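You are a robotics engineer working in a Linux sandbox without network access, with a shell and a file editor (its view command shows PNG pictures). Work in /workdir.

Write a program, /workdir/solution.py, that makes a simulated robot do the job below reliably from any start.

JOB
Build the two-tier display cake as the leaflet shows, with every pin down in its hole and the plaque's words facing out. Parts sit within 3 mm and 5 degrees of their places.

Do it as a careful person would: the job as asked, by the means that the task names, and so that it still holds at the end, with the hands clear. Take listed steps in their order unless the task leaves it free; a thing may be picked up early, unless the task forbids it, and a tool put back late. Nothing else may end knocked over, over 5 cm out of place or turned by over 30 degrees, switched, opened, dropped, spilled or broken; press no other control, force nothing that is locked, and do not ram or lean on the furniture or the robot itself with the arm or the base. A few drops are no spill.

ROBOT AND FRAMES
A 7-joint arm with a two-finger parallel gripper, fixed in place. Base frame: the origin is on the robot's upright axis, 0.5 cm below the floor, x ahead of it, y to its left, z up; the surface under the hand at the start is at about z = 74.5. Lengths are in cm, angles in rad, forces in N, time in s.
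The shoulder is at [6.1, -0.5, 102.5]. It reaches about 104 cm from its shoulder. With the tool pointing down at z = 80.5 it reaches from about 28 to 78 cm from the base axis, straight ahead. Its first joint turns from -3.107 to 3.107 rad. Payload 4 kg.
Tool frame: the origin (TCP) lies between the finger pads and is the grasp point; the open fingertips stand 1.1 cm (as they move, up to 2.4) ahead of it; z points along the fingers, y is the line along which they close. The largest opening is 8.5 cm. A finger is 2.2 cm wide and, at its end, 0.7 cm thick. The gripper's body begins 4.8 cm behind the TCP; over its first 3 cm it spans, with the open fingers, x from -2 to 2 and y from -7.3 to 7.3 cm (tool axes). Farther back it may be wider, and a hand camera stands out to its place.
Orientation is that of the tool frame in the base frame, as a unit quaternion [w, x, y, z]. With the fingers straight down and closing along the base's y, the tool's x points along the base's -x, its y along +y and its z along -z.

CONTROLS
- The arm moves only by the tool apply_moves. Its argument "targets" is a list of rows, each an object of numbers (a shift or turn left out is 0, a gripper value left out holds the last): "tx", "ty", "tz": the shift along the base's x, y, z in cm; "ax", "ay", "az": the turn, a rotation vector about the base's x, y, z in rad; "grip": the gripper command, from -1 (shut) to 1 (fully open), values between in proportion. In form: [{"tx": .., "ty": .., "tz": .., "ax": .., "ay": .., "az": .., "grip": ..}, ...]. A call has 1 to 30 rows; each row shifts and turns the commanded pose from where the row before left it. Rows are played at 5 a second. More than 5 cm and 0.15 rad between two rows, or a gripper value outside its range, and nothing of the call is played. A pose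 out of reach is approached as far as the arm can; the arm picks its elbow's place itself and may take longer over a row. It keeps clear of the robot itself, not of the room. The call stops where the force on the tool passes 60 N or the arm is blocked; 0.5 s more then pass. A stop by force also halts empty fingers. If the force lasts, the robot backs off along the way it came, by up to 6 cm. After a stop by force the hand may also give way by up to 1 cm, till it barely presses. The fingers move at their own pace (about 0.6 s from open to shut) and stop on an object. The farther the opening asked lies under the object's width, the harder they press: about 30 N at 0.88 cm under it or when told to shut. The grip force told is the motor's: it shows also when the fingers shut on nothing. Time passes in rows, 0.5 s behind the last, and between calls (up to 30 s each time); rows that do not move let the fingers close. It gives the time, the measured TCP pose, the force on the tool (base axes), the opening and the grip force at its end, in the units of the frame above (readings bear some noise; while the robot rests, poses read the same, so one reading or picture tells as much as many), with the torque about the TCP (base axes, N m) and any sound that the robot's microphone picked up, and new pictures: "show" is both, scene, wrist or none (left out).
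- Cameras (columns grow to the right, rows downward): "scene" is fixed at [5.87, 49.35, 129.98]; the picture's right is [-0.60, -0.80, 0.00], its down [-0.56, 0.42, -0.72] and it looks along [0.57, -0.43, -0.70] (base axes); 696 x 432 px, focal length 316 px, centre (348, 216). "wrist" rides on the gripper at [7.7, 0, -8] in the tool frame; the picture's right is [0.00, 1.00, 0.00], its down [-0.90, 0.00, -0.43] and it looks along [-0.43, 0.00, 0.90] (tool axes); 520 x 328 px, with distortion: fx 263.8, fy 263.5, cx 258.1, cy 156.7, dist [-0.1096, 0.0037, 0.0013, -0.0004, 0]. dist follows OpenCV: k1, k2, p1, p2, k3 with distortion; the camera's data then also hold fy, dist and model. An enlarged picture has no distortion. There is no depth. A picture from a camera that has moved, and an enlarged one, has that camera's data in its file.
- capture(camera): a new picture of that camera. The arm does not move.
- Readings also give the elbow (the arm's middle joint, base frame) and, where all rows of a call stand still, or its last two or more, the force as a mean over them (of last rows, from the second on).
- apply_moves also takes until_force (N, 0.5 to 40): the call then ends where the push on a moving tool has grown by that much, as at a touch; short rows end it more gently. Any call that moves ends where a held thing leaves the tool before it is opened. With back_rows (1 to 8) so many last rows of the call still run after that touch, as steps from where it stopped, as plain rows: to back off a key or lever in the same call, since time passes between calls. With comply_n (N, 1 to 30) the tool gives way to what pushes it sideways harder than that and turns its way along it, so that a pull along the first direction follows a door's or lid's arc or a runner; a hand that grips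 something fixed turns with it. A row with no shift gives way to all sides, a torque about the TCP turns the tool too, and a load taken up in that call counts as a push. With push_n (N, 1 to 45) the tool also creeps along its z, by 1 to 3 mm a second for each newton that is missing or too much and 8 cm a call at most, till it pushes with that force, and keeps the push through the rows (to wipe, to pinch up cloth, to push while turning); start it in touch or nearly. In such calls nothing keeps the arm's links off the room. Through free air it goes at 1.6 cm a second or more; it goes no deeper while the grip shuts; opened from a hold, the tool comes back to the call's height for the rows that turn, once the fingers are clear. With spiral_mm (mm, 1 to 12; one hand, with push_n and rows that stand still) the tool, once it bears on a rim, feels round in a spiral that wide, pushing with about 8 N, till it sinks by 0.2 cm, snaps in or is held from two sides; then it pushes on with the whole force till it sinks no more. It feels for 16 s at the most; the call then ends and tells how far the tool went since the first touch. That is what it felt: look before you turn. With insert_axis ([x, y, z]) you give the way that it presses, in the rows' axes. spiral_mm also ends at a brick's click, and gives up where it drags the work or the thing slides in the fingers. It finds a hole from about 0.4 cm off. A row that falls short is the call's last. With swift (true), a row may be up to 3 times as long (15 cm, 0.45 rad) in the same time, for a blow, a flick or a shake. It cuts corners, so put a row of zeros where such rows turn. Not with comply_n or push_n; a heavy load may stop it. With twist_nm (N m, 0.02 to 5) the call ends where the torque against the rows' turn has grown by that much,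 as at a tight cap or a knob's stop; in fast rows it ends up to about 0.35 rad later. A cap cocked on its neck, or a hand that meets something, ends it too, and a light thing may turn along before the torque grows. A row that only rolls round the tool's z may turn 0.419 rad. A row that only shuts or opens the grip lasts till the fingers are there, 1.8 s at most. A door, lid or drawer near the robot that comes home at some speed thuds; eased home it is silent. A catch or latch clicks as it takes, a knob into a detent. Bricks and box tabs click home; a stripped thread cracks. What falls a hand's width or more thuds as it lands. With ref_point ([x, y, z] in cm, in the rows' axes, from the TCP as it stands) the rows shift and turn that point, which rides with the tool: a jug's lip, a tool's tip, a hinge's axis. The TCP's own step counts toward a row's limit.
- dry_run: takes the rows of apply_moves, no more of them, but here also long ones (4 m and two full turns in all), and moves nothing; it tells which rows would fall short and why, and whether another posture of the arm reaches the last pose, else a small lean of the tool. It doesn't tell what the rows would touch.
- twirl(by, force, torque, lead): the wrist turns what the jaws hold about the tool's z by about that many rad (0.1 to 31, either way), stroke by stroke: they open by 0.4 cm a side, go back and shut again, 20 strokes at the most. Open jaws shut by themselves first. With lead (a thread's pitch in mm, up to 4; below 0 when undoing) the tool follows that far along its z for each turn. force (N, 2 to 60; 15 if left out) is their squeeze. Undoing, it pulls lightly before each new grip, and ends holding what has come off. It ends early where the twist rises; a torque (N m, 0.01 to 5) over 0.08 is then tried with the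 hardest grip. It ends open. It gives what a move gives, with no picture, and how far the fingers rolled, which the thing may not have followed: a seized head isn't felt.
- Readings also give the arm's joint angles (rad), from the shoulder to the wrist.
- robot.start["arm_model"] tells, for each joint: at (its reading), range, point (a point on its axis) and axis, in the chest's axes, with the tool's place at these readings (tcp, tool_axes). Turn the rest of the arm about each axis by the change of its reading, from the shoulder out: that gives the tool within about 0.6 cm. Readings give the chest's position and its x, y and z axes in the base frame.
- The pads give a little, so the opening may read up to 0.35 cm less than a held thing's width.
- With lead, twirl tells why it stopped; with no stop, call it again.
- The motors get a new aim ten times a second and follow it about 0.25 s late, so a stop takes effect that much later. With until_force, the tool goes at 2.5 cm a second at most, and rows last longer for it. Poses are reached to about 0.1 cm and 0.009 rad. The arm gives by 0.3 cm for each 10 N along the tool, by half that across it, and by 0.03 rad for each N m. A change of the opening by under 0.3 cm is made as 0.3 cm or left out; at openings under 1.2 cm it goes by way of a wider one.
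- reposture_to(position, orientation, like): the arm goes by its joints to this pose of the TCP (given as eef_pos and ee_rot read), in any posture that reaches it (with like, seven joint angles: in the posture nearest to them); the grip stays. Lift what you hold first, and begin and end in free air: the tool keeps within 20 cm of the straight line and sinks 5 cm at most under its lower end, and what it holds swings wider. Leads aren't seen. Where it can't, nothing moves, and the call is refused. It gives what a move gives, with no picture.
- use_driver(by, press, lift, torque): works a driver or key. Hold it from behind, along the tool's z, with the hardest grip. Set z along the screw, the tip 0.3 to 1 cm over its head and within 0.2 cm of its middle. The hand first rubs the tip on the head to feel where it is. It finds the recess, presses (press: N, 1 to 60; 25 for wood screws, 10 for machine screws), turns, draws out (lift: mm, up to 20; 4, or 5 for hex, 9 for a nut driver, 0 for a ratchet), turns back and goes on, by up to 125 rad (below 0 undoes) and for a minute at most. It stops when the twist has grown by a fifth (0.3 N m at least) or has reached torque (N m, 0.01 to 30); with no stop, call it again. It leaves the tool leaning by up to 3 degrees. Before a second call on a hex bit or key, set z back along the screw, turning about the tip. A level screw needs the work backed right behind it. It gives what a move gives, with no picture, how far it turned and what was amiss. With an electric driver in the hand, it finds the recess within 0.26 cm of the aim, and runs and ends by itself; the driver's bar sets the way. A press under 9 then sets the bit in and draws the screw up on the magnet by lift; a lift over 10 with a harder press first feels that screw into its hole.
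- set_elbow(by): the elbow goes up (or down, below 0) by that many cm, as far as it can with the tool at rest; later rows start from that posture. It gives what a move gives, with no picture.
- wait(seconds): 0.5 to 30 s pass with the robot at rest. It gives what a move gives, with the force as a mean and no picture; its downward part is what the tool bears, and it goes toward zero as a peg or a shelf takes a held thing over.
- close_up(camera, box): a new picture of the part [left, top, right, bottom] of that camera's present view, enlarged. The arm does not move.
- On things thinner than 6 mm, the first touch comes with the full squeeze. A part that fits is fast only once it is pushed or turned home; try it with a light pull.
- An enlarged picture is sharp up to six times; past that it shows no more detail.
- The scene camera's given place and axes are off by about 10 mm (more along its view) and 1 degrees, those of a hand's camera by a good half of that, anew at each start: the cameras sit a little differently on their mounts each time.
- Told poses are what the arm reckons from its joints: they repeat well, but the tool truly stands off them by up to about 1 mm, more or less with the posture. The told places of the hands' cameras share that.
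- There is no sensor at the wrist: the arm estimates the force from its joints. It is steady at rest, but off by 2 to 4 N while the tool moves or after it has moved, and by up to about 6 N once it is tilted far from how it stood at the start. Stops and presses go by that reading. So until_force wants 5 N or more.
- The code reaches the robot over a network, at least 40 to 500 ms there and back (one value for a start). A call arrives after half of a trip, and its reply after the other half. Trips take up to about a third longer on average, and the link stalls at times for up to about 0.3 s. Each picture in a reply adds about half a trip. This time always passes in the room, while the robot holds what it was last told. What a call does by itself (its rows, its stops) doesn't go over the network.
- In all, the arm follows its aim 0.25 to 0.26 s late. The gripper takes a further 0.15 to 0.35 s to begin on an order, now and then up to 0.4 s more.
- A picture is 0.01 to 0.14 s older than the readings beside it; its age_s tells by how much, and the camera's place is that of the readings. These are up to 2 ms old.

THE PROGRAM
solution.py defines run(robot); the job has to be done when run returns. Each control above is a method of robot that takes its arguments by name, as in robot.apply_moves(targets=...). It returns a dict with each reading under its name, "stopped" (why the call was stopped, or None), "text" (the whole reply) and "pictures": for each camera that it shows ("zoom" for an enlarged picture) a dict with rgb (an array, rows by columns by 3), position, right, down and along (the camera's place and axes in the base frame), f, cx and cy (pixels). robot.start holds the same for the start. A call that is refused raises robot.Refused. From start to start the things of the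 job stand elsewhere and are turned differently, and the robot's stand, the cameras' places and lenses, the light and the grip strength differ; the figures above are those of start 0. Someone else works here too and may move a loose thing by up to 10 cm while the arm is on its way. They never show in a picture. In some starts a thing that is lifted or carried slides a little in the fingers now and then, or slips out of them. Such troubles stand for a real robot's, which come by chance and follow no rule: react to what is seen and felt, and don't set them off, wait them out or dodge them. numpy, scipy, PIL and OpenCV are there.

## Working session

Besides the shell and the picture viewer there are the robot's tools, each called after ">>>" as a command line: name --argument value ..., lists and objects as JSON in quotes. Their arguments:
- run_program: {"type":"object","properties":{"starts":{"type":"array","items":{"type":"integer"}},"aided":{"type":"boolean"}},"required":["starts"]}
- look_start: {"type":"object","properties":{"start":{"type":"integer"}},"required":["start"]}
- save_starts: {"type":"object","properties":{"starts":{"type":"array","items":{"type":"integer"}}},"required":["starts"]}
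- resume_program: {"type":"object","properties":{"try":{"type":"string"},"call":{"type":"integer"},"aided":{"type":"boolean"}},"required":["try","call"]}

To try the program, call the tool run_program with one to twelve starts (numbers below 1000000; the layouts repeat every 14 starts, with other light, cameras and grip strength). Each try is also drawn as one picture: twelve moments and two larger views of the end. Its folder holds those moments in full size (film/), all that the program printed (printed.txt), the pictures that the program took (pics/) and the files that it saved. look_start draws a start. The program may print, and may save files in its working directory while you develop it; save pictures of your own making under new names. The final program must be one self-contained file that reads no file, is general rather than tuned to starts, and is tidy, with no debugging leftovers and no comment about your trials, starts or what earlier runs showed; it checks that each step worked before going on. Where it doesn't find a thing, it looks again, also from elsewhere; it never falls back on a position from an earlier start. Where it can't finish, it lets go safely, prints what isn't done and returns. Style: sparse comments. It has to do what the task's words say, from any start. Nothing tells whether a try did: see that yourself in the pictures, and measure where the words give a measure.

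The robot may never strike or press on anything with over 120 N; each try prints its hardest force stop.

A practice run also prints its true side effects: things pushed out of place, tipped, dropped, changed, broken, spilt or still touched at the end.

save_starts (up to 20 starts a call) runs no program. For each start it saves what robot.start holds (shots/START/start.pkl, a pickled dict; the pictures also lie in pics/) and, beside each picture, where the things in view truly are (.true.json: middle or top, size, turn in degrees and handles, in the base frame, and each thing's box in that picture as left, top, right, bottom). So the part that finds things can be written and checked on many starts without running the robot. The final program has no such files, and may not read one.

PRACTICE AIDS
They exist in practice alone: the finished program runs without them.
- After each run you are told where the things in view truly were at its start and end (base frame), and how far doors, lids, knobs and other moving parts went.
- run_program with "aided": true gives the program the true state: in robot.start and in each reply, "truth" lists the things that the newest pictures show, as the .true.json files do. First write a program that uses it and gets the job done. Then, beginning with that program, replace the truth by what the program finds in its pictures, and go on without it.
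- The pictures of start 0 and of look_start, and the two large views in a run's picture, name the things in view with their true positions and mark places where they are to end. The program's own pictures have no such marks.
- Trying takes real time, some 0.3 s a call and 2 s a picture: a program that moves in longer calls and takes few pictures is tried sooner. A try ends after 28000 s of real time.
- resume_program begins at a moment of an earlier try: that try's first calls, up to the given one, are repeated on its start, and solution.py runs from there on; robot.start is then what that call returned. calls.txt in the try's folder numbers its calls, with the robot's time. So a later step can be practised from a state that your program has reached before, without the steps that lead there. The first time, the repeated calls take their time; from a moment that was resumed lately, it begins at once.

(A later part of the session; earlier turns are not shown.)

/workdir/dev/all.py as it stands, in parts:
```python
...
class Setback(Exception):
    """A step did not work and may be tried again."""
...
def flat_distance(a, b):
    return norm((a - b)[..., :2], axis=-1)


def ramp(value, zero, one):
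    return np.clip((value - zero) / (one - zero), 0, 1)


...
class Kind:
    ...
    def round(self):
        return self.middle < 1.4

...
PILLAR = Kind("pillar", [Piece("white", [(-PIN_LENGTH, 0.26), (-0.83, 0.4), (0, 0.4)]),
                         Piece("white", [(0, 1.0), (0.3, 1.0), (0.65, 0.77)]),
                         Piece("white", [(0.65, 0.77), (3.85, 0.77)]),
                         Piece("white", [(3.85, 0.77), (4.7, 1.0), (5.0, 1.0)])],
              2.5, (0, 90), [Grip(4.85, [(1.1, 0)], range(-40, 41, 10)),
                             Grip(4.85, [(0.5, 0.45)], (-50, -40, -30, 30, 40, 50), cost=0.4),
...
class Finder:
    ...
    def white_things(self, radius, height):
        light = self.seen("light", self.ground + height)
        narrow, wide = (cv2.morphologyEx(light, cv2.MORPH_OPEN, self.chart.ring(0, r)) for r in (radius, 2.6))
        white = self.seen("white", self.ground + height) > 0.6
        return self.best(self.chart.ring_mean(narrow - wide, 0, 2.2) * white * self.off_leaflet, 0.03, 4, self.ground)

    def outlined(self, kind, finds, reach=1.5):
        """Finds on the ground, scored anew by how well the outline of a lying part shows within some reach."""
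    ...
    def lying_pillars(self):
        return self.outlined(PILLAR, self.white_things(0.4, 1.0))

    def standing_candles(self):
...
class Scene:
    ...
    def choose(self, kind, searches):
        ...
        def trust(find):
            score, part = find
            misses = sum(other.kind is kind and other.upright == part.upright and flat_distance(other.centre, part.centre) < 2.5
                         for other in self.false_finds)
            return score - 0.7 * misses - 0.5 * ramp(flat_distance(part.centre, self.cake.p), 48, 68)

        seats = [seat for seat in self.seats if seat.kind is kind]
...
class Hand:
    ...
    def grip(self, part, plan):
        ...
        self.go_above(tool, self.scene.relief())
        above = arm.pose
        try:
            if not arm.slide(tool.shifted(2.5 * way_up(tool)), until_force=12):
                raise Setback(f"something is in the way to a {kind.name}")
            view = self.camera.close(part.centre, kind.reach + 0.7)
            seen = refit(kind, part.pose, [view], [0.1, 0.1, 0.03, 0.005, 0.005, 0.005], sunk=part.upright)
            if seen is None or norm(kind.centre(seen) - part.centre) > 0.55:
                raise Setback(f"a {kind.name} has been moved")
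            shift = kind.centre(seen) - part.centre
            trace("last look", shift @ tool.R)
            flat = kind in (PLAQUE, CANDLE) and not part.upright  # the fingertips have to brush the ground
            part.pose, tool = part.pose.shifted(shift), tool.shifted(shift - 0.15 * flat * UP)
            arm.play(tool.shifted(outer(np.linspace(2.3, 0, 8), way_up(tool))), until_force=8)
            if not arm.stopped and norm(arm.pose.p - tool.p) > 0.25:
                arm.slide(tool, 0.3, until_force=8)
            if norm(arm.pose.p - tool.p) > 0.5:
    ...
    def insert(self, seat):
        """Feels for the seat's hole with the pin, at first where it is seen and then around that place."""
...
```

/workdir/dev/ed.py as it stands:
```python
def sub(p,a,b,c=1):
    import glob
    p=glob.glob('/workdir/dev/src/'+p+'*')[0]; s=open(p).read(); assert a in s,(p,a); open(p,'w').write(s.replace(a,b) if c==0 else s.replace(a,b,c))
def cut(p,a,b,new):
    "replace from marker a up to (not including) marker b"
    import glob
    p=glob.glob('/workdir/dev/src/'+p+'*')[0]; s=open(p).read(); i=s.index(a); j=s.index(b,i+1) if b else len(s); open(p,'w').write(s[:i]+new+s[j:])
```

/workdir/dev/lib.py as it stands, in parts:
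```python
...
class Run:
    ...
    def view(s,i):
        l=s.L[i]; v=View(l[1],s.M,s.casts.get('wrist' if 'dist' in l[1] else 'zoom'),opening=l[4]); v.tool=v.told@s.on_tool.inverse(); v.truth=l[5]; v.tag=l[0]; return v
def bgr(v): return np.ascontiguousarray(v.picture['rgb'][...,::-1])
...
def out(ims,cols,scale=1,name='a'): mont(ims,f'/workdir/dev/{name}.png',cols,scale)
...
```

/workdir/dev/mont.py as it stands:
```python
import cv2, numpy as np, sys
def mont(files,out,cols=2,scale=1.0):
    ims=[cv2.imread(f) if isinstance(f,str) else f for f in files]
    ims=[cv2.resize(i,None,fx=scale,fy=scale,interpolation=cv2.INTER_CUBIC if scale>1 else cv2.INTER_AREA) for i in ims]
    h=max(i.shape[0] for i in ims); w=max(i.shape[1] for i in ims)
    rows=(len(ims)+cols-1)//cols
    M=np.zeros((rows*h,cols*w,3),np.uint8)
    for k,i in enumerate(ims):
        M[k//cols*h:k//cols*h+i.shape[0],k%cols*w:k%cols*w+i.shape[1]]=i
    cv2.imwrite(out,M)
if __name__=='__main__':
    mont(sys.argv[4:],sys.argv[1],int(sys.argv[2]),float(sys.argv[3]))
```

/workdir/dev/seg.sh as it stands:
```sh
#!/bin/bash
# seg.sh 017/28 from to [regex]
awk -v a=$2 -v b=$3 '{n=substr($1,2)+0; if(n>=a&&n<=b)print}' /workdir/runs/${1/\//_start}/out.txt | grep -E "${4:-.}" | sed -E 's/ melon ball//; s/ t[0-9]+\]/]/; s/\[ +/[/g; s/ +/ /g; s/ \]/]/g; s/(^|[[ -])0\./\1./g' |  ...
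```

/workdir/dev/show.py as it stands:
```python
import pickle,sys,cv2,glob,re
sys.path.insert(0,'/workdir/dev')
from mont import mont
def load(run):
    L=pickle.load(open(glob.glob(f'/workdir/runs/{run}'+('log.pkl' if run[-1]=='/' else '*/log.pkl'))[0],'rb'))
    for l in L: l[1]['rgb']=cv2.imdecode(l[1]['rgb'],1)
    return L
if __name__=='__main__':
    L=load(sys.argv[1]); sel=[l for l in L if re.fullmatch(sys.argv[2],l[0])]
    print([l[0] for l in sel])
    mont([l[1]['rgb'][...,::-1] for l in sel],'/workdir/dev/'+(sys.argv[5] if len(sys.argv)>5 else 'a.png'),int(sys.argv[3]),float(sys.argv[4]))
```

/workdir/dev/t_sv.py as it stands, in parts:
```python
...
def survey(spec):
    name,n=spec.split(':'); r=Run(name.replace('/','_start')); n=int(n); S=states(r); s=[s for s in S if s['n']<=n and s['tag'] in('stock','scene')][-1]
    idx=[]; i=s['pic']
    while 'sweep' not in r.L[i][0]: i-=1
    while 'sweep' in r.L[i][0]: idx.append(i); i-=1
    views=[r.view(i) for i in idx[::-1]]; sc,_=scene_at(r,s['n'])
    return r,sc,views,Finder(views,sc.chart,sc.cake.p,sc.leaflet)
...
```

>>> run_program --starts '[61,66,67,68,69,70,71,72]' --aided true

```text
start 61: the program ran to its end; ended at 1434 s after 714 calls; force stops 0; side effects: none; picture: runs/030_start61/film.png
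truly, at the start (base frame, cm): large display cake middle [40.8, 43.6, 78.5], turned -55.0 degrees; wax strawberry middle [34.8, 60.7, 76.0], turned -145.0 degrees; green melon ball middle [12.6, 50.8, 76.4], turned -95.0 degrees; orange melon ball middle [4.5, 54.9, 76.4], turned -138.0 degrees; wax strawberry middle [27.6, 73.3, 75.9], turned -150.0 degrees; green melon ball middle [-4.5, 70.1, 75.6], turned 142.0 degrees; orange melon ball middle [10.4, 78.3, 75.6], turned 66.0 degrees; wax strawberry middle [41.2, 63.9, 76.0], turned -176.0 degrees; green melon ball middle [28.6, 38.1, 76.4], turned -10.0 degrees; orange melon ball middle [16.3, 35.4, 75.6], turned 158.0 degrees; cake pillar middle [37.9, 11.2, 77.7], turned 27.0 degrees; cake pillar middle [64.4, -1.3, 77.7], turned -16.0 degrees; cake pillar middle [30.4, 24.2, 77.7], turned -16.0 degrees; small display cake middle [65.2, 34.0, 79.5], turned 49.0 degrees; birthday candle middle [51.5, 4.5, 79.1], turned 125.0 degrees; birthday candle middle [44.7, 22.2, 79.1], turned 125.0 degrees
truly, at the end (base frame, cm): large display cake middle [40.8, 43.6, 78.5], turned -55.0 degrees; wax strawberry middle [35.0, 39.5, 83.3], turned 148.0 degrees; green melon ball middle [39.0, 36.8, 82.9], turned -103.0 degrees; orange melon ball middle [44.9, 49.4, 82.9], turned 122.0 degrees; wax strawberry middle [47.2, 40.6, 83.3], turned 89.0 degrees; green melon ball middle [47.6, 45.5, 82.9], turned 118.0 degrees; orange melon ball middle [43.9, 37.2, 82.9], turned -82.0 degrees; wax strawberry middle [40.2, 50.6, 83.3], turned -40.0 degrees; green melon ball middle [35.8, 48.6, 82.9], turned 87.0 degrees; orange melon ball middle [33.7, 44.2, 82.9], turned -106.0 degrees; cake pillar middle [43.7, 45.7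, 84.1], turned -88.0 degrees; cake pillar middle [37.5, 45.1, 84.1], turned -70.0 degrees; cake pillar middle [41.1, 40.1, 84.1], turned 50.0 degrees; small display cake middle [40.8, 43.7, 91.2], turned -175.0 degrees; birthday candle middle [39.2, 40.3, 94.5], turned -50.0 degrees; birthday candle middle [44.5, 44.0, 94.5], turned -155.0 degrees
[714 p227 t1434] END 20 real 1000 cpu 84

start 66: the program ran to its end; ended at 1461 s after 719 calls; force stops 0; side effects: none; picture: runs/030_start66/film.png
truly, at the start (base frame, cm): large display cake middle [64.1, 20.8, 78.0], turned -98.0 degrees; wax strawberry middle [38.4, 22.9, 75.4], turned 169.0 degrees; green melon ball middle [55.0, 36.2, 75.1], turned -15.0 degrees; orange melon ball middle [69.9, 41.8, 75.8], turned -5.0 degrees; wax strawberry middle [43.0, 44.5, 75.4], turned -180.0 degrees; green melon ball middle [52.2, 64.4, 75.8], turned 45.0 degrees; orange melon ball middle [44.9, 33.5, 75.1], turned -64.0 degrees; wax strawberry middle [46.7, 21.0, 75.4], turned 163.0 degrees; green melon ball middle [77.5, 52.0, 75.3], turned -84.0 degrees; orange melon ball middle [57.1, 34.9, 75.8], turned -13.0 degrees; cake pillar middle [42.8, 18.5, 77.2], turned -113.0 degrees; cake pillar middle [51.4, -28.9, 77.2], turned 35.0 degrees; cake pillar middle [47.4, 7.4, 77.2], turned -44.0 degrees; small display cake middle [68.0, -3.2, 79.0], turned 114.0 degrees; birthday candle middle [44.1, -16.4, 78.6], turned 86.0 degrees; birthday candle middle [49.9, 1.7, 78.6], turned 86.0 degrees
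truly, at the end (base frame, cm): large display cake middle [64.1, 20.8, 78.0], turned -98.0 degrees; green melon ball middle [63.8, 27.9, 82.4], turned 27.0 degrees; wax strawberry middle [68.4, 26.4, 82.7], turned -111.0 degrees; green melon ball middle [58.2, 17.0, 82.4], turned 132.0 degrees; orange melon ball middle [59.3, 26.1, 82.4], turned -138.0 degrees; wax strawberry middle [57.1, 21.7, 82.7], turned 66.0 degrees; orange melon ball middle [62.0, 14.0, 82.4], turned -159.0 degrees; cake pillar middle [62.8, 24.1, 83.6], turned -24.0 degrees; small display cake middle [64.2, 20.7, 90.7], turned 22.0 degrees; birthday candle middle [64.7, 24.4, 94.0], turned 94.0 degrees; birthday candle middle [63.7, 17.1, 94.0], turned -26.0 degrees; birthday candle middle [67.1, 18.5, 94.0], turned -146.0 degrees; birthday candle middle [61.2, 23.0, 94.0], turned 169.0 degrees; birthday candle middle [60.7, 19.3, 94.0], turned -131.0 degrees; birthday candle middle [67.6, 22.1, 94.0], turned 47.0 degrees; birthday plaque middle [53.4, 22.2, 77.4], turned -98.0 degrees
[719 p235 t1461] END 20 real 1047 cpu 99

start 67: the program ran to its end; ended at 1514 s after 734 calls; force stops 0; side effects: none; picture: runs/030_start67/film.png
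truly, at the start (base frame, cm): large display cake middle [48.8, 34.9, 78.0], turned 14.0 degrees; wax strawberry middle [37.5, 70.3, 75.4], turned 179.0 degrees; green melon ball middle [64.2, 52.2, 75.1], turned -126.0 degrees; orange melon ball middle [51.0, 65.2, 75.1], turned 44.0 degrees; wax strawberry middle [34.0, 44.7, 75.4], turned 152.0 degrees; green melon ball middle [62.0, 65.1, 75.8], turned -143.0 degrees; orange melon ball middle [46.2, 48.4, 75.6], turned 38.0 degrees; wax strawberry middle [29.8, 59.7, 75.4], turned -78.0 degrees; green melon ball middle [32.8, 34.9, 75.1], turned 148.0 degrees; orange melon ball middle [27.9, 57.4, 75.7], turned -46.0 degrees; cake pillar middle [56.5, -7.8, 77.2], turned 111.0 degrees; cake pillar middle [63.7, -9.0, 77.2], turned 125.0 degrees; cake pillar middle [34.3, 19.6, 77.2], turned -154.0 degrees; small display cake middle [61.6, 14.5, 79.0], turned -24.0 degrees; birthday candle middle [43.2, -5.7, 78.6], turned 103.0 degrees; birthday candle middle [43.5, 13.3, 78.6], turned 103.0 degrees
truly, at the end (base frame, cm): large display cake middle [48.8, 34.9, 78.0], turned 14.0 degrees; wax strawberry middle [50.5, 28.0, 82.7], turned 16.0 degrees; green melon ball middle [49.6, 41.9, 82.4], turned 19.0 degrees; orange melon ball middle [44.9, 40.8, 82.4], turned -11.0 degrees; wax strawberry middle [53.9, 39.8, 82.7], turned 155.0 degrees; green melon ball middle [54.6, 30.7, 82.4], turned 75.0 degrees; orange melon ball middle [45.7, 28.5, 82.4], turned 7.0 degrees; wax strawberry middle [42.0, 36.9, 82.7], turned 43.0 degrees; green melon ball middle [42.3, 32.1, 82.4], turned -87.0 degrees; orange melon ball middle [55.9, 35.3, 82.4], turned -168.0 degrees; cake pillar middle [48.0, 38.4, 83.6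], turned 33.0 degrees; cake pillar middle [46.3, 32.4, 83.6], turned -177.0 degrees; cake pillar middle [52.3, 33.9, 83.6], turned -80.0 degrees; small display cake middle [48.9, 35.0, 90.7], turned 134.0 degrees; birthday candle middle [46.3, 37.6, 94.0], turned 177.0 degrees; birthday candle middle [49.9, 38.5, 94.0], turned -18.0 degrees
[734 p239 t1514] END 20 real 1055 cpu 86

start 68: the program ran to its end; ended at 1355 s after 707 calls; force stops 0; side effects: none; picture: runs/030_start68/film.png
truly, at the start (base frame, cm): large display cake middle [42.6, 42.2, 76.9], turned -53.0 degrees; wax strawberry middle [19.9, 77.2, 74.3], turned -79.0 degrees; green melon ball middle [38.1, 75.1, 74.1], turned -43.0 degrees; orange melon ball middle [36.8, 55.4, 74.0], turned -164.0 degrees; wax strawberry middle [20.4, 45.5, 74.3], turned 97.0 degrees; green melon ball middle [16.4, 46.3, 74.6], turned 28.0 degrees; orange melon ball middle [0.6, 58.9, 74.1], turned -160.0 degrees; wax strawberry middle [43.6, 72.0, 74.4], turned -34.0 degrees; green melon ball middle [28.4, 41.3, 74.8], turned -61.0 degrees; orange melon ball middle [31.4, 71.2, 74.0], turned 154.0 degrees; cake pillar middle [16.5, 44.3, 76.1], turned -21.0 degrees; cake pillar middle [54.5, 24.7, 76.1], turned -60.0 degrees; cake pillar middle [42.3, 23.2, 76.1], turned -100.0 degrees; small display cake middle [67.1, 45.4, 77.9], turned -123.0 degrees; birthday candle middle [51.0, -2.0, 77.5], turned 124.0 degrees; birthday candle middle [44.7, 15.8, 77.5], turned 124.0 degrees
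truly, at the end (base frame, cm): large display cake middle [42.6, 42.2, 76.9], turned -53.0 degrees; wax strawberry middle [41.8, 49.3, 81.7], turned -74.0 degrees; green melon ball middle [49.4, 44.3, 81.4], turned 104.0 degrees; orange melon ball middle [45.8, 35.8, 81.4], turned 50.0 degrees; wax strawberry middle [49.1, 39.4, 81.7], turned 37.0 degrees; green melon ball middle [37.4, 47.0, 81.4], turned -112.0 degrees; orange melon ball middle [46.4, 48.2, 81.4], turned -101.0 degrees; wax strawberry middle [37.0, 37.9, 81.7], turned 142.0 degrees; green melon ball middle [41.0, 35.3, 81.4], turned -160.0 degrees; orange melon ball middle [35.5, 42.6, 81.4], turned 145.0 degrees; cake pillar middle [43.0, 38.6, 82.5], turned -60.0 degrees; cake pillar middle [45.5, 44.4, 82.5], turned 37.0 degrees; small display cake middle [42.6, 42.2, 89.6], turned -173.0 degrees; birthday candle middle [44.1, 45.6, 92.9], turned 131.0 degrees; birthday candle middle [40.4, 45.2, 92.9], turned 130.0 degrees; birthday candle middle [46.3, 42.6, 92.9], turned -169.0 degrees
[707 p234 t1355] END 20 real 962 cpu 79

start 69: the program ran to its end; ended at 1597 s after 752 calls; force stops 0; side effects: none; picture: runs/030_start69/film.png
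truly, at the start (base frame, cm): large display cake middle [52.9, 21.7, 77.5], turned -78.0 degrees; wax strawberry middle [32.9, 56.6, 74.9], turned -107.0 degrees; green melon ball middle [30.8, 59.6, 75.1], turned 10.0 degrees; orange melon ball middle [60.1, 38.8, 75.4], turned 73.0 degrees; wax strawberry middle [35.5, 43.1, 74.9], turned 89.0 degrees; green melon ball middle [34.7, 66.0, 74.6], turned 156.0 degrees; orange melon ball middle [49.4, 35.1, 75.0], turned -177.0 degrees; wax strawberry middle [30.8, 24.4, 74.9], turned 21.0 degrees; green melon ball middle [69.8, 43.3, 74.6], turned -174.0 degrees; orange melon ball middle [28.9, 44.9, 74.6], turned 57.0 degrees; cake pillar middle [37.5, 9.2, 76.7], turned -93.0 degrees; cake pillar middle [42.2, -30.5, 76.7], turned 9.0 degrees; cake pillar middle [36.4, -1.5, 76.7], turned 61.0 degrees; small display cake middle [64.3, -1.2, 78.5], turned -163.0 degrees; birthday candle middle [49.4, -16.7, 78.1], turned 112.0 degrees; birthday candle middle [46.7, 2.1, 78.1], turned 112.0 degrees
truly, at the end (base frame, cm): large display cake middle [52.9, 21.7, 77.5], turned -78.0 degrees; wax strawberry middle [57.7, 16.4, 82.2], turned 27.0 degrees; green melon ball middle [59.9, 20.7, 81.9], turned -64.0 degrees; orange melon ball middle [46.7, 25.0, 81.9], turned -76.0 degrees; wax strawberry middle [55.1, 28.4, 82.2], turned 71.0 degrees; green melon ball middle [50.3, 28.3, 81.9], turned 137.0 degrees; orange melon ball middle [53.2, 14.6, 81.9], turned -157.0 degrees; wax strawberry middle [46.0, 20.2, 82.2], turned 58.0 degrees; green melon ball middle [48.6, 16.1, 81.9], turned -2.0 degrees; orange melon ball middle [59.0, 25.4, 81.9], turned -149.0 degrees; cake pillar middle [56.5, 22.4, 83.1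], turned -7.0 degrees; cake pillar middle [50.6, 24.3, 83.1], turned 67.0 degrees; cake pillar middle [51.9, 18.2, 83.1], turned 89.0 degrees; small display cake middle [53.0, 21.7, 90.2], turned -78.0 degrees; birthday candle middle [49.5, 22.8, 93.5], turned 50.0 degrees; birthday candle middle [53.8, 18.1, 93.5], turned -70.0 degrees
[752 p243 t1597] END 20 real 1070 cpu 90

start 70: the program ran to its end; ended at 1477 s after 741 calls; force stops 0; side effects: none; picture: runs/030_start70/film.png
truly, at the start (base frame, cm): large display cake middle [52.3, 22.5, 77.7], turned -81.0 degrees; wax strawberry middle [48.2, 36.3, 75.1], turned 117.0 degrees; green melon ball middle [33.0, 44.6, 75.4], turned -68.0 degrees; orange melon ball middle [33.9, 56.9, 75.1], turned -174.0 degrees; wax strawberry middle [54.6, 56.0, 75.1], turned 171.0 degrees; green melon ball middle [67.1, 45.4, 75.4], turned -117.0 degrees; orange melon ball middle [60.1, 46.1, 74.9], turned 134.0 degrees; wax strawberry middle [36.9, 24.9, 75.2], turned 91.0 degrees; green melon ball middle [48.4, 39.4, 75.6], turned -111.0 degrees; orange melon ball middle [26.6, 41.1, 74.8], turned 93.0 degrees; cake pillar middle [54.4, -26.7, 76.9], turned -32.0 degrees; cake pillar middle [55.3, -7.2, 76.9], turned -52.0 degrees; cake pillar middle [37.6, 16.7, 76.9], turned -59.0 degrees; small display cake middle [66.4, 1.1, 78.7], turned -143.0 degrees; birthday candle middle [41.1, -17.7, 78.3], turned 98.0 degrees; birthday candle middle [43.2, 1.2, 78.3], turned 98.0 degrees
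truly, at the end (base frame, cm): large display cake middle [52.3, 22.5, 77.7], turned -81.0 degrees; wax strawberry middle [54.9, 29.1, 82.5], turned -66.0 degrees; green melon ball middle [50.0, 29.3, 82.2], turned 38.0 degrees; orange melon ball middle [52.1, 15.4, 82.2], turned 103.0 degrees; wax strawberry middle [56.7, 17.0, 82.5], turned -22.0 degrees; green melon ball middle [59.2, 21.1, 82.2], turned 8.0 degrees; orange melon ball middle [46.2, 26.2, 82.2], turned 146.0 degrees; wax strawberry middle [45.2, 21.5, 82.5], turned -91.0 degrees; green melon ball middle [47.6, 17.2, 82.2], turned 81.0 degrees; orange melon ball middle [58.5, 25.9, 82.2], turned -79.0 degrees; cake pillar middle [50.1, 25.3, 83.3], turned -144.0 degrees; cake pillar middle [55.9, 23.0, 83.3], turned -120.0 degrees; cake pillar middle [51.0, 19.2, 83.3], turned 39.0 degrees; small display cake middle [52.3, 22.5, 90.4], turned -81.0 degrees; birthday candle middle [55.8, 21.2, 93.7], turned 150.0 degrees; birthday candle middle [51.8, 26.2, 93.7], turned -44.0 degrees
[741 p240 t1477] END 20 real 1043 cpu 88

start 71: the program ran to its end; ended at 1445 s after 588 calls; force stops 0; side effects: none; picture: runs/030_start71/film.png
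truly, at the start (base frame, cm): large display cake middle [45.1, -36.4, 77.3], turned -126.0 degrees; wax strawberry middle [49.8, 5.4, 74.7], turned -42.0 degrees; green melon ball middle [70.4, 0.2, 74.9], turned -31.0 degrees; orange melon ball middle [59.0, -32.4, 74.4], turned 113.0 degrees; wax strawberry middle [81.8, -12.3, 74.7], turned -89.0 degrees; green melon ball middle [48.1, -6.4, 74.4], turned 58.0 degrees; orange melon ball middle [20.5, -33.1, 74.4], turned 179.0 degrees; wax strawberry middle [49.7, -21.1, 74.7], turned 17.0 degrees; green melon ball middle [41.8, 0.7, 75.2], turned 49.0 degrees; orange melon ball middle [69.5, -6.9, 75.2], turned -173.0 degrees; cake pillar middle [7.9, -63.8, 74.4], turned 122.0 degrees; cake pillar middle [15.2, -73.9, 76.5], turned 106.0 degrees; cake pillar middle [8.5, -67.3, 76.5], turned 60.0 degrees; small display cake middle [47.1, -65.8, 78.3], turned -98.0 degrees; birthday candle middle [10.7, -57.8, 77.9], turned 50.0 degrees; birthday candle middle [26.1, -46.8, 77.9], turned 50.0 degrees
truly, at the end (base frame, cm): large display cake middle [45.1, -36.4, 77.3], turned -126.0 degrees; wax strawberry middle [39.3, -32.3, 82.0], turned -124.0 degrees; green melon ball middle [49.1, -42.3, 81.7], turned -35.0 degrees; orange melon ball middle [39.9, -41.3, 81.7], turned 168.0 degrees; wax strawberry middle [44.3, -43.5, 82.0], turned 27.0 degrees; green melon ball middle [37.9, -37.0, 81.7], turned 90.0 degrees; orange melon ball middle [51.9, -38.4, 81.7], turned 178.0 degrees; wax strawberry middle [51.5, -33.5, 82.0], turned -164.0 degrees; green melon ball middle [48.2, -30.0, 81.7], turned -63.0 degrees; orange melon ball middle [43.3, -29.6, 81.7], turned -164.0 degrees; cake pillar middle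 [-0.7, -64.9, 74.4], turned 120.0 degrees; cake pillar middle [47.9, -38.6, 82.9], turned -65.0 degrees; cake pillar middle [41.8, -37.9, 82.9], turned -81.0 degrees; small display cake middle [47.1, -65.8, 78.3], turned -98.0 degrees; birthday candle middle [26.1, -46.8, 77.9], turned 50.0 degrees; birthday candle middle [17.2, -57.3, 77.9], turned 50.0 degrees
[477 p157 t1184] SETBACK a pillar has been moved
[532 p183 t1310] SETBACK a pillar is not where it was seen
[586 p209 t1435] SETBACK a pillar is not where it was seen
[588 p209 t1445] END 12 real 894 cpu 110

start 72: the program ran to its end; ended at 1691 s after 829 calls; force stops 0; side effects: none; picture: runs/030_start72/film.png
truly, at the start (base frame, cm): large display cake middle [63.3, 2.9, 78.2], turned -116.0 degrees; wax strawberry middle [43.8, 23.7, 75.6], turned 130.0 degrees; green melon ball middle [53.5, 23.7, 77.0], turned -55.0 degrees; orange melon ball middle [55.6, 41.1, 75.3], turned -37.0 degrees; wax strawberry middle [56.0, 45.8, 75.6], turned 85.0 degrees; green melon ball middle [76.0, 30.6, 75.3], turned -169.0 degrees; orange melon ball middle [66.5, 40.8, 76.1], turned 78.0 degrees; wax strawberry middle [65.8, 37.9, 75.6], turned -177.0 degrees; green melon ball middle [54.5, 16.4, 75.3], turned -35.0 degrees; orange melon ball middle [46.1, -6.4, 75.3], turned 176.0 degrees; cake pillar middle [32.8, -22.5, 77.4], turned 41.0 degrees; cake pillar middle [63.4, -39.4, 77.4], turned 5.0 degrees; cake pillar middle [35.9, -11.0, 77.4], turned -21.0 degrees; small display cake middle [61.6, -21.9, 79.2], turned -116.0 degrees; birthday candle middle [37.7, -31.2, 78.8], turned 66.0 degrees; birthday candle middle [49.4, -16.2, 78.8], turned 66.0 degrees
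truly, at the end (base frame, cm): large display cake middle [63.4, 2.9, 78.2], turned -116.0 degrees; wax strawberry middle [57.0, 6.0, 83.0], turned -132.0 degrees; green melon ball middle [56.5, 1.2, 82.6], turned -35.0 degrees; orange melon ball middle [70.5, 2.2, 82.6], turned -151.0 degrees; wax strawberry middle [69.2, 7.0, 83.0], turned 64.0 degrees; green melon ball middle [68.3, -2.2, 82.6], turned -44.0 degrees; orange melon ball middle [60.4, 9.3, 82.6], turned 95.0 degrees; wax strawberry middle [63.9, -4.2, 83.0], turned -135.0 degrees; green melon ball middle [65.3, 9.8, 82.6], turned -110.0 degrees; orange melon ball middle [59.2, -2.8, 82.6], turned -13.0 degrees; cake pillar middle [66.6, 1.4, 83.8], turned 149.0 degrees; cake pillar middle [63.1, 6.6, 83.8], turned -95.0 degrees; cake pillar middle [60.4, 0.9, 83.8], turned 103.0 degrees; small display cake middle [63.4, 3.0, 90.9], turned -115.0 degrees; birthday candle middle [65.5, 0.0, 94.2], turned -5.0 degrees; birthday candle middle [61.8, -0.3, 94.2], turned -109.0 degrees
[200 p71 t412] SETBACK the arm stopped on its way (stopped in row 2: the held thing left the tool; the commanded pose is now the measured one)
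[373 p132 t774] SETBACK a green melon ball slipped out of the fingers
[829 p282 t1691] END 20 real 1213 cpu 129
```

```bash
cd /workdir; W=250 dev/seg.sh 030/71 455 590 | grep -v set_elbow; sed -i 's/        print(spec,len(views).*/        print(spec,len(views))/' dev/t_sv.py; python3 dev/t_sv.py 030/71:530
```

```text
[456 p150] in hand pillar [15.21 -73.96 80.96] tilt .7 <true [.09 .07 .04] tilt 1> [-. .02 -.01] [-.43 -.01 .15]
[459 p151] track 11 11 [-.02 -.04 -.11] [.06 .07 .08 .09]
[460 p152] in hand pillar [47.98 -38.51 90.42] tilt .4 <true [.02 -.09 .08] tilt 0> [-. .01 -.01] [-.39 .01 .14]
[462 p152] felt [. -.01 -.13] True F[.2 -.9 3.1]
[463 p152] press [.01 -.02 -.13] F[-1.7 .8 12.3]
[466 p153] seated True pillar [47.94 -38.52 83.57] tilt .0 <true [-.04 -.08 -.07] tilt 0> [-. .06 -.17]
[472 p156] measured pillar [7.37 -64.11 74.37] tilt 91.0 <true [.03 -.02 .02] tilt 91> 3
[472 p156] plan cost 5.58 lean 1 gamma -90 skew 0 gc .54 room 1.3 HOP [36.95 -54.68 74.38] tilt 90.0
[477 p157] SETBACK a pillar has been moved
[486 p161] track 46 48 [-.02 -.01 -.12] [.08 .08 .09 .19]
[523 p179] stock [45. -36.42 81.05] 144.0 candl[26.3 -46.7 78.7]; candl[23.3 -50.2 78.7]; candl[20. -53.9 78.7]; candl[10.5 -57.9 78.7]; candl[17. -57.4 78.7]; candl[14. -60.9 78.7]; small[46.8 -65.4 79.2]; pilla[52.8 -30.8 82.1]
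[532 p183] SETBACK a pillar is not where it was seen
[541 p187] track 46 48 [-. -.01 -.13] [.08 .09 .09 .15]
[578 p205] stock [45. -36.43 81.05] 144.0 pilla[32. -20.9 77.]; candl[26. -46.7 78.7]; candl[23. -50.2 78.7]; candl[20.3 -53.7 78.7]; candl[10.8 -57.7 78.7]; candl[17.3 -57.2 78.7]; candl[14.3 -60.7 78.7]; small[46.8 -65.7 79.2]
[586 p209] SETBACK a pillar is not where it was seen
[588 p209] END 12 real 894 cpu 110
030/71:530 18
```

View /workdir/dev/a.png

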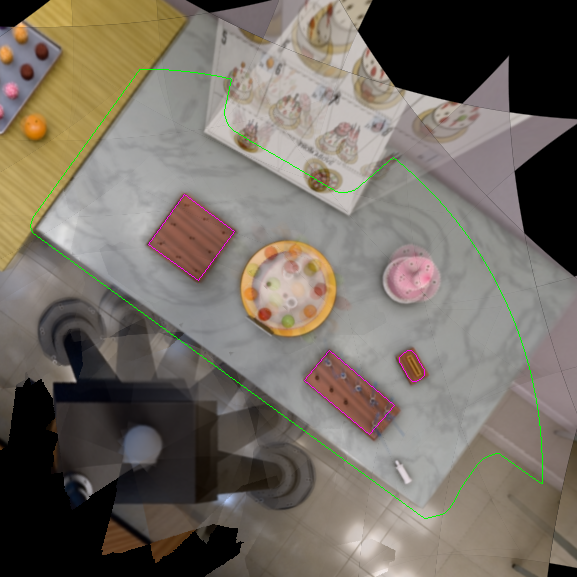

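```bash
cd /workdir && cat dev/t_rk.py; cat > /tmp/t.py <<'E'
import sys; sys.path.insert(0,'/workdir/dev')
from t_sv import *
for n in (530,585):
    r,sc,V,F=survey('030/71:%d'%n)
    for f in (F.standing_pillars,F.lying_pillars,lambda:F.white_things(.4,1.)): print([(round(float(s),2),p.p.round(1).tolist()) for s,p in sorted(f(),key=lambda x:-x[0])[:6]])
E
python3 /tmp/t.py
```

```text
from t_sv import *
for d in sorted(glob.glob('/workdir/runs/'+sys.argv[1])):
  n=os.path.basename(d).replace('_start','/')
  for at in sys.argv[2:]:
    r,sc,views,F=survey(n+':'+at); be=F.behind_front_edge()
    k,lab,st,_=cv2.connectedComponentsWithStats(F.racks.astype(np.uint8))
    print(n,at,'edge %.1f'%sc.chart.read(be,sc.leaflet.p),sorted((st[1:,4]/16).round().astype(int).tolist()),len(F.stands),'on_table min %.2f'%min(sc.chart.read(F.on_table,p.centre) for p in sc.loose))
[]
[(0.93, [-1.4, -65.2, 74.3]), (0.77, [52.8, -30.8, 82.1]), (0.74, [40.0, -30.1, 82.1]), (0.71, [50.8, -36.4, 82.1]), (0.71, [37.4, -33.5, 82.1]), (0.71, [46.9, -27.4, 82.1])]
[(0.4, [43.8, -40.2, 81.1]), (0.37, [51.3, -29.9, 81.1]), (0.37, [52.3, -36.4, 81.1]), (0.36, [41.0, -43.2, 81.1]), (0.34, [36.8, -40.2, 81.1]), (0.32, [43.3, -33.9, 81.1])]
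[(0.2, [32.0, -20.9, 77.0])]
[(0.95, [-1.4, -65.3, 74.3]), (0.77, [40.5, -44.4, 82.1]), (0.72, [40.3, -38.5, 82.1]), (0.72, [43.4, -40.2, 82.1]), (0.71, [35.9, -38.7, 82.1]), (0.7, [47.0, -42.3, 82.1])]
[(0.4, [44.0, -39.9, 81.1]), (0.37, [51.5, -29.9, 74.1]), (0.36, [40.8, -44.4, 81.1]), (0.36, [43.0, -34.2, 81.1]), (0.35, [52.3, -36.2, 81.1]), (0.35, [47.0, -43.2, 81.1])]
```

```bash
cd /workdir/dev && python3 - <<'E'
from ed import *
sub('76_','''            return score - 0.7 * misses - 0.5 * ramp(flat_distance(part.centre, self.cake.p), 48, 68)
''','''            near_loss = ramp(flat_distance(part.centre, self.lost_at[kind]), 30, 12) if kind in self.lost_at else 0
            return score - 0.7 * misses + 0.3 * near_loss - 0.5 * ramp(flat_distance(part.centre, self.cake.p), 52, 70)
''')
sub('90_','''                raise Setback(f"a {kind.name} has been moved")''','''                self.scene.lost_at[kind] = part.centre
                raise Setback(f"a {kind.name} has been moved")''')
sub('72_','''        return self.outlined(PILLAR, self.white_things(0.4, 1.0))
''','''        finds = self.outlined(PILLAR, self.white_things(0.4, 1.0))
        return [(score - 0.2 * (flat_distance(find.p, self.cake) < 12), find) for score, find in finds]
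''')
E
sed -i 's/MAXSB=3/MAXSB=5/' x_dev.py; cd ..; ls runs/018_start32/film | head -20; grep -n "small" runs/018_start32/out.txt | tail -8 | cut -c1-220
```

```text
00_0s.png
01_40s.png
02_107s.png
03_158s.png
04_250s.png
05_348s.png
06_545s.png
07_750s.png
08_927s.png
09_1084s.png
10_1338s.png
11_1562s.png
5:[43 p21 t90] scene [45.47 45.84 81.02] -146.9 pilla[38.  10.1 76.9]; pilla[36.2 17.8 76.9]; straw[19.7 35.3 74.6]; green[35.  33.6 74.6]; candl[50.7  5.6 78.3]; candl[44.7 24.6 78.3]; candl[47.2 20.6 78.3]; green[12.7 
218:[627 p199 t1363] measured small cake [68.81 27.6  79.11] tilt 0.2 <true [-0.01 -0.    0.09] tilt 0> 2
224:[635 p200 t1381] SETBACK a small cake slipped out of the fingers
227:[669 p216 t1441] stock [45.46 45.82 80.9 ] -147.0 candl[50.2  6.8 78.2]; candl[44.7 24.6 78.2]; candl[47.  20.6 78.2]; candl[49.5 17.1 78.2]; candl[51.7 13.6 78.2]; candl[54.2  9.3 78.2]; small[65.2 30.8 79. ]
228:[678 p220 t1468] SETBACK a small cake is not where it was seen
232:[713 p236 t1529] stock [45.47 45.83 80.88] -147.0 candl[50.2  6.8 78.2]; candl[44.5 24.8 78.2]; candl[47.  20.8 78.2]; candl[49.5 17.1 78.2]; candl[52.  13.3 78.2]; candl[54.2  9.3 78.2]; small[65.2 30.8 79. ]
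233:[722 p240 t1557] SETBACK a small cake is not where it was seen
```

View /workdir/runs/018_start32/film.png

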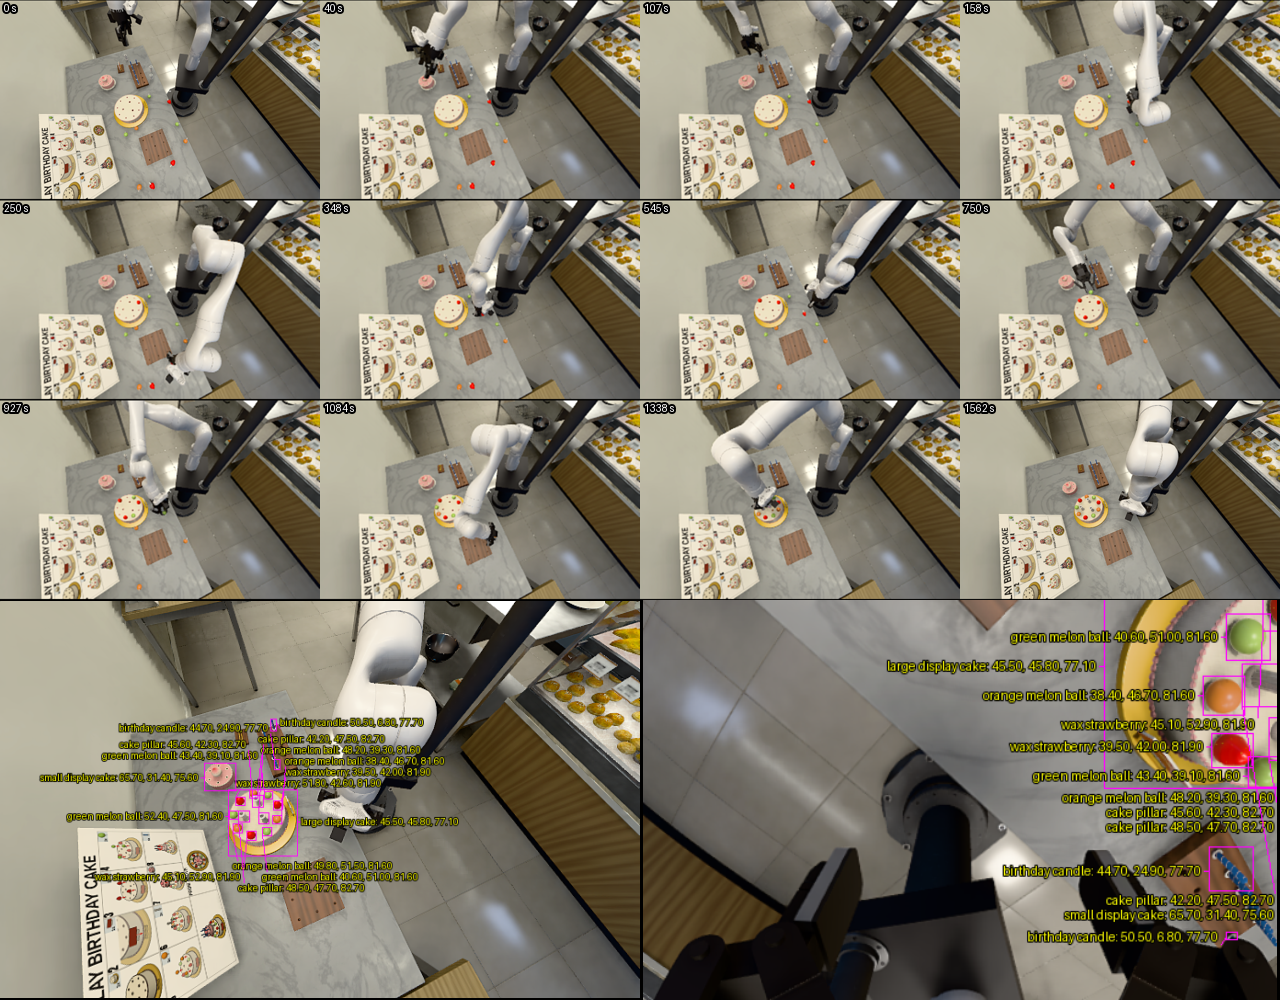

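```bash
cd /workdir && sed -n 218,225p runs/018_start32/out.txt | cut -c1-200; cat > /tmp/t.py <<'E'
import sys; sys.path.insert(0,'/workdir/dev')
from lib import *
r=Run('018_start32'); out([bgr(r.view(i)) for i in (199,200,217,218)],2,.7)
E
python3 /tmp/t.py
```

```text
[627 p199 t1363] measured small cake [68.81 27.6  79.11] tilt 0.2 <true [-0.01 -0.    0.09] tilt 0> 2
[627 p199 t1363] plan cost 0.08 lean 15 gamma -15 skew 0 gc 0.00 room 1.3 seat [0. 0. 5.] 1.0
[631 p200 t1373] last look [-0.01  0.04 -0.  ]
[633 p200 t1378] gripped 3.56 3.5 [-0.    0.03 -0.01]
[634 p200 t1380] STOP stopped in row 6: the held thing left the tool; the commanded pose is now the measured one [68.48, 27.53, 86.07] F[ 0.4 -0.2 -1.5]
[635 p200 t1381] STOP stopped in row 1: the held thing left the tool; the commanded pose is now the measured one [68.49, 27.53, 86.07] F[ 0.4 -0.1 -1.5]
[635 p200 t1381] SETBACK a small cake slipped out of the fingers
[643 p204 t1399] track 42 48 [-0.06 -0.01 -0.13] [0.11 0.12 0.14 0.15]
```

View /workdir/dev/a.png

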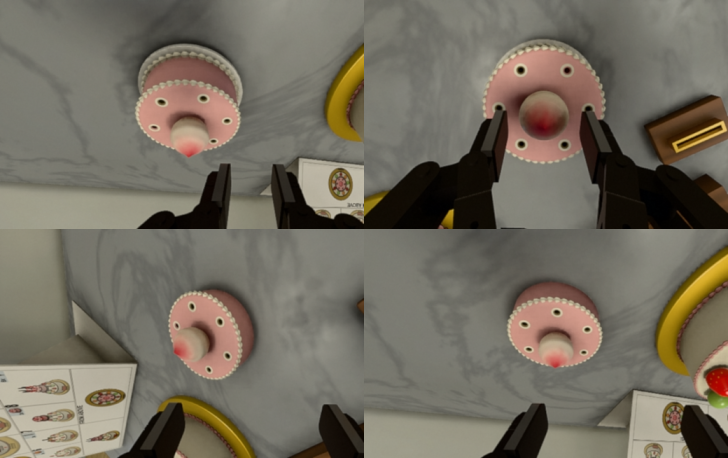

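```bash
cd /workdir && cat > solution.py <<'E'
import numpy as np
def run(robot):
    def p(t,r): print(t,r['t'],r['eef_pos'],r['gripper_width'],r['grasp_force'],r['ft_force'],(r.get('stopped') or '')[:50],[(x['centre'],x.get('tilt')) for x in r.get('truth') or [] if 'small' in x['name']])
    p('s',robot.start)
    for k in range(10):
        r=robot.apply_moves(targets=[{'tz':.25,'ty':.1}]*4,show='wrist'); p(k,r)
E
```

```text
(no output)
```

>>> resume_program --try "029_start55" --call 609 --aided true

```text
start 55: the program ran to its end; ended at 1306 s after 10 calls; force stops 0; side effects: none; picture: runs/031_start55/film.png
truly, at the start (base frame, cm): large display cake middle [52.9, 21.7, 78.6], turned -78.0 degrees; wax strawberry middle [32.9, 56.6, 76.1], turned -107.0 degrees; green melon ball middle [30.8, 59.6, 76.2], turned 10.0 degrees; orange melon ball middle [60.1, 38.8, 76.5], turned 73.0 degrees; wax strawberry middle [35.5, 43.1, 76.1], turned 89.0 degrees; green melon ball middle [34.7, 66.0, 75.7], turned 156.0 degrees; orange melon ball middle [49.4, 35.1, 76.2], turned -177.0 degrees; wax strawberry middle [30.8, 24.4, 76.0], turned 21.0 degrees; green melon ball middle [69.8, 43.3, 75.7], turned -174.0 degrees; orange melon ball middle [28.9, 44.9, 75.7], turned 57.0 degrees; cake pillar middle [37.5, 9.2, 77.8], turned -93.0 degrees; cake pillar middle [42.2, -30.5, 77.8], turned 9.0 degrees; cake pillar middle [36.4, -1.5, 77.8], turned 61.0 degrees; small display cake middle [64.3, -1.2, 79.6], turned -163.0 degrees; birthday candle middle [49.4, -16.7, 79.2], turned 112.0 degrees; birthday candle middle [46.7, 2.1, 79.2], turned 112.0 degrees
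truly, at the end (base frame, cm): large display cake middle [52.9, 21.7, 78.6], turned -78.0 degrees; wax strawberry middle [57.7, 16.4, 83.4], turned 27.0 degrees; green melon ball middle [50.3, 28.2, 83.1], turned -49.0 degrees; orange melon ball middle [58.9, 25.4, 83.1], turned 67.0 degrees; wax strawberry middle [46.0, 20.2, 83.4], turned 89.0 degrees; green melon ball middle [48.6, 16.1, 83.1], turned -61.0 degrees; orange melon ball middle [53.2, 14.6, 83.1], turned 11.0 degrees; wax strawberry middle [55.1, 28.4, 83.4], turned -93.0 degrees; green melon ball middle [59.9, 20.7, 83.1], turned -136.0 degrees; orange melon ball middle [46.7, 25.0, 83.1], turned 23.0 degrees; cake pillar middle [56.4, 22.4, 84.2], turned -52.0 degrees; cake pillar middle [50.5, 24.3, 84.2], turned -161.0 degrees; cake pillar middle [51.8, 18.2, 84.2], turned 43.0 degrees; small display cake middle [55.6, -7.5, 79.8], turned 91.0 degrees; birthday candle middle [49.4, -16.7, 79.2], turned 112.0 degrees; birthday candle middle [46.7, 2.1, 79.2], turned 112.0 degrees
s 1289.0 [63.97, -0.87, 87.68] 3.56 19.4 [-0.3, -1.1, -2.6]  [([64.3, -1.2, 83.6], 0)]
0 1290.7 [63.99, -0.41, 88.67] 3.56 19.6 [-0.4, -0.7, -2.4]  [([64.3, -0.8, 84.6], 0)]
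1 1292.3 [63.98, -0.02, 89.68] 3.56 19.6 [-0.1, -1.4, -2.5]  [([64.3, -0.4, 85.6], 0)]
2 1294.3 [64.0, 0.35, 90.68] 3.2 0.0 [0.1, -0.4, -0.4] stopped in row 4: the held thing left the tool; th [([54.8, -7.8, 79.9], 104)]
3 1296.0 [64.0, 0.72, 91.72] 3.2 0.0 [0.7, -1.0, -0.9]  [([55.6, -7.5, 79.8], 100)]
4 1297.6 [64.0, 1.11, 92.72] 3.2 0.1 [-0.2, -0.7, -2.0]  [([55.6, -7.5, 79.8], 100)]
5 1299.3 [63.98, 1.55, 93.69] 3.2 0.1 [-1.0, -1.5, -1.3]  [([55.6, -7.5, 79.8], 100)]
6 1300.9 [63.98, 1.99, 94.7] 3.2 0.0 [0.1, -0.7, -0.5]  [([55.6, -7.5, 79.8], 100)]
7 1302.6 [64.0, 2.39, 95.73] 3.2 0.0 [0.9, -0.2, -1.9]  [([55.6, -7.5, 79.8], 100)]
8 1304.2 [64.0, 2.78, 96.74] 3.2 0.0 [1.2, -0.3, -1.2]  [([55.6, -7.5, 79.8], 100)]
9 1305.8 [64.01, 3.17, 97.72] 3.2 0.0 [0.2, -0.4, -1.3]  [([55.6, -7.5, 79.8], 100)]
```

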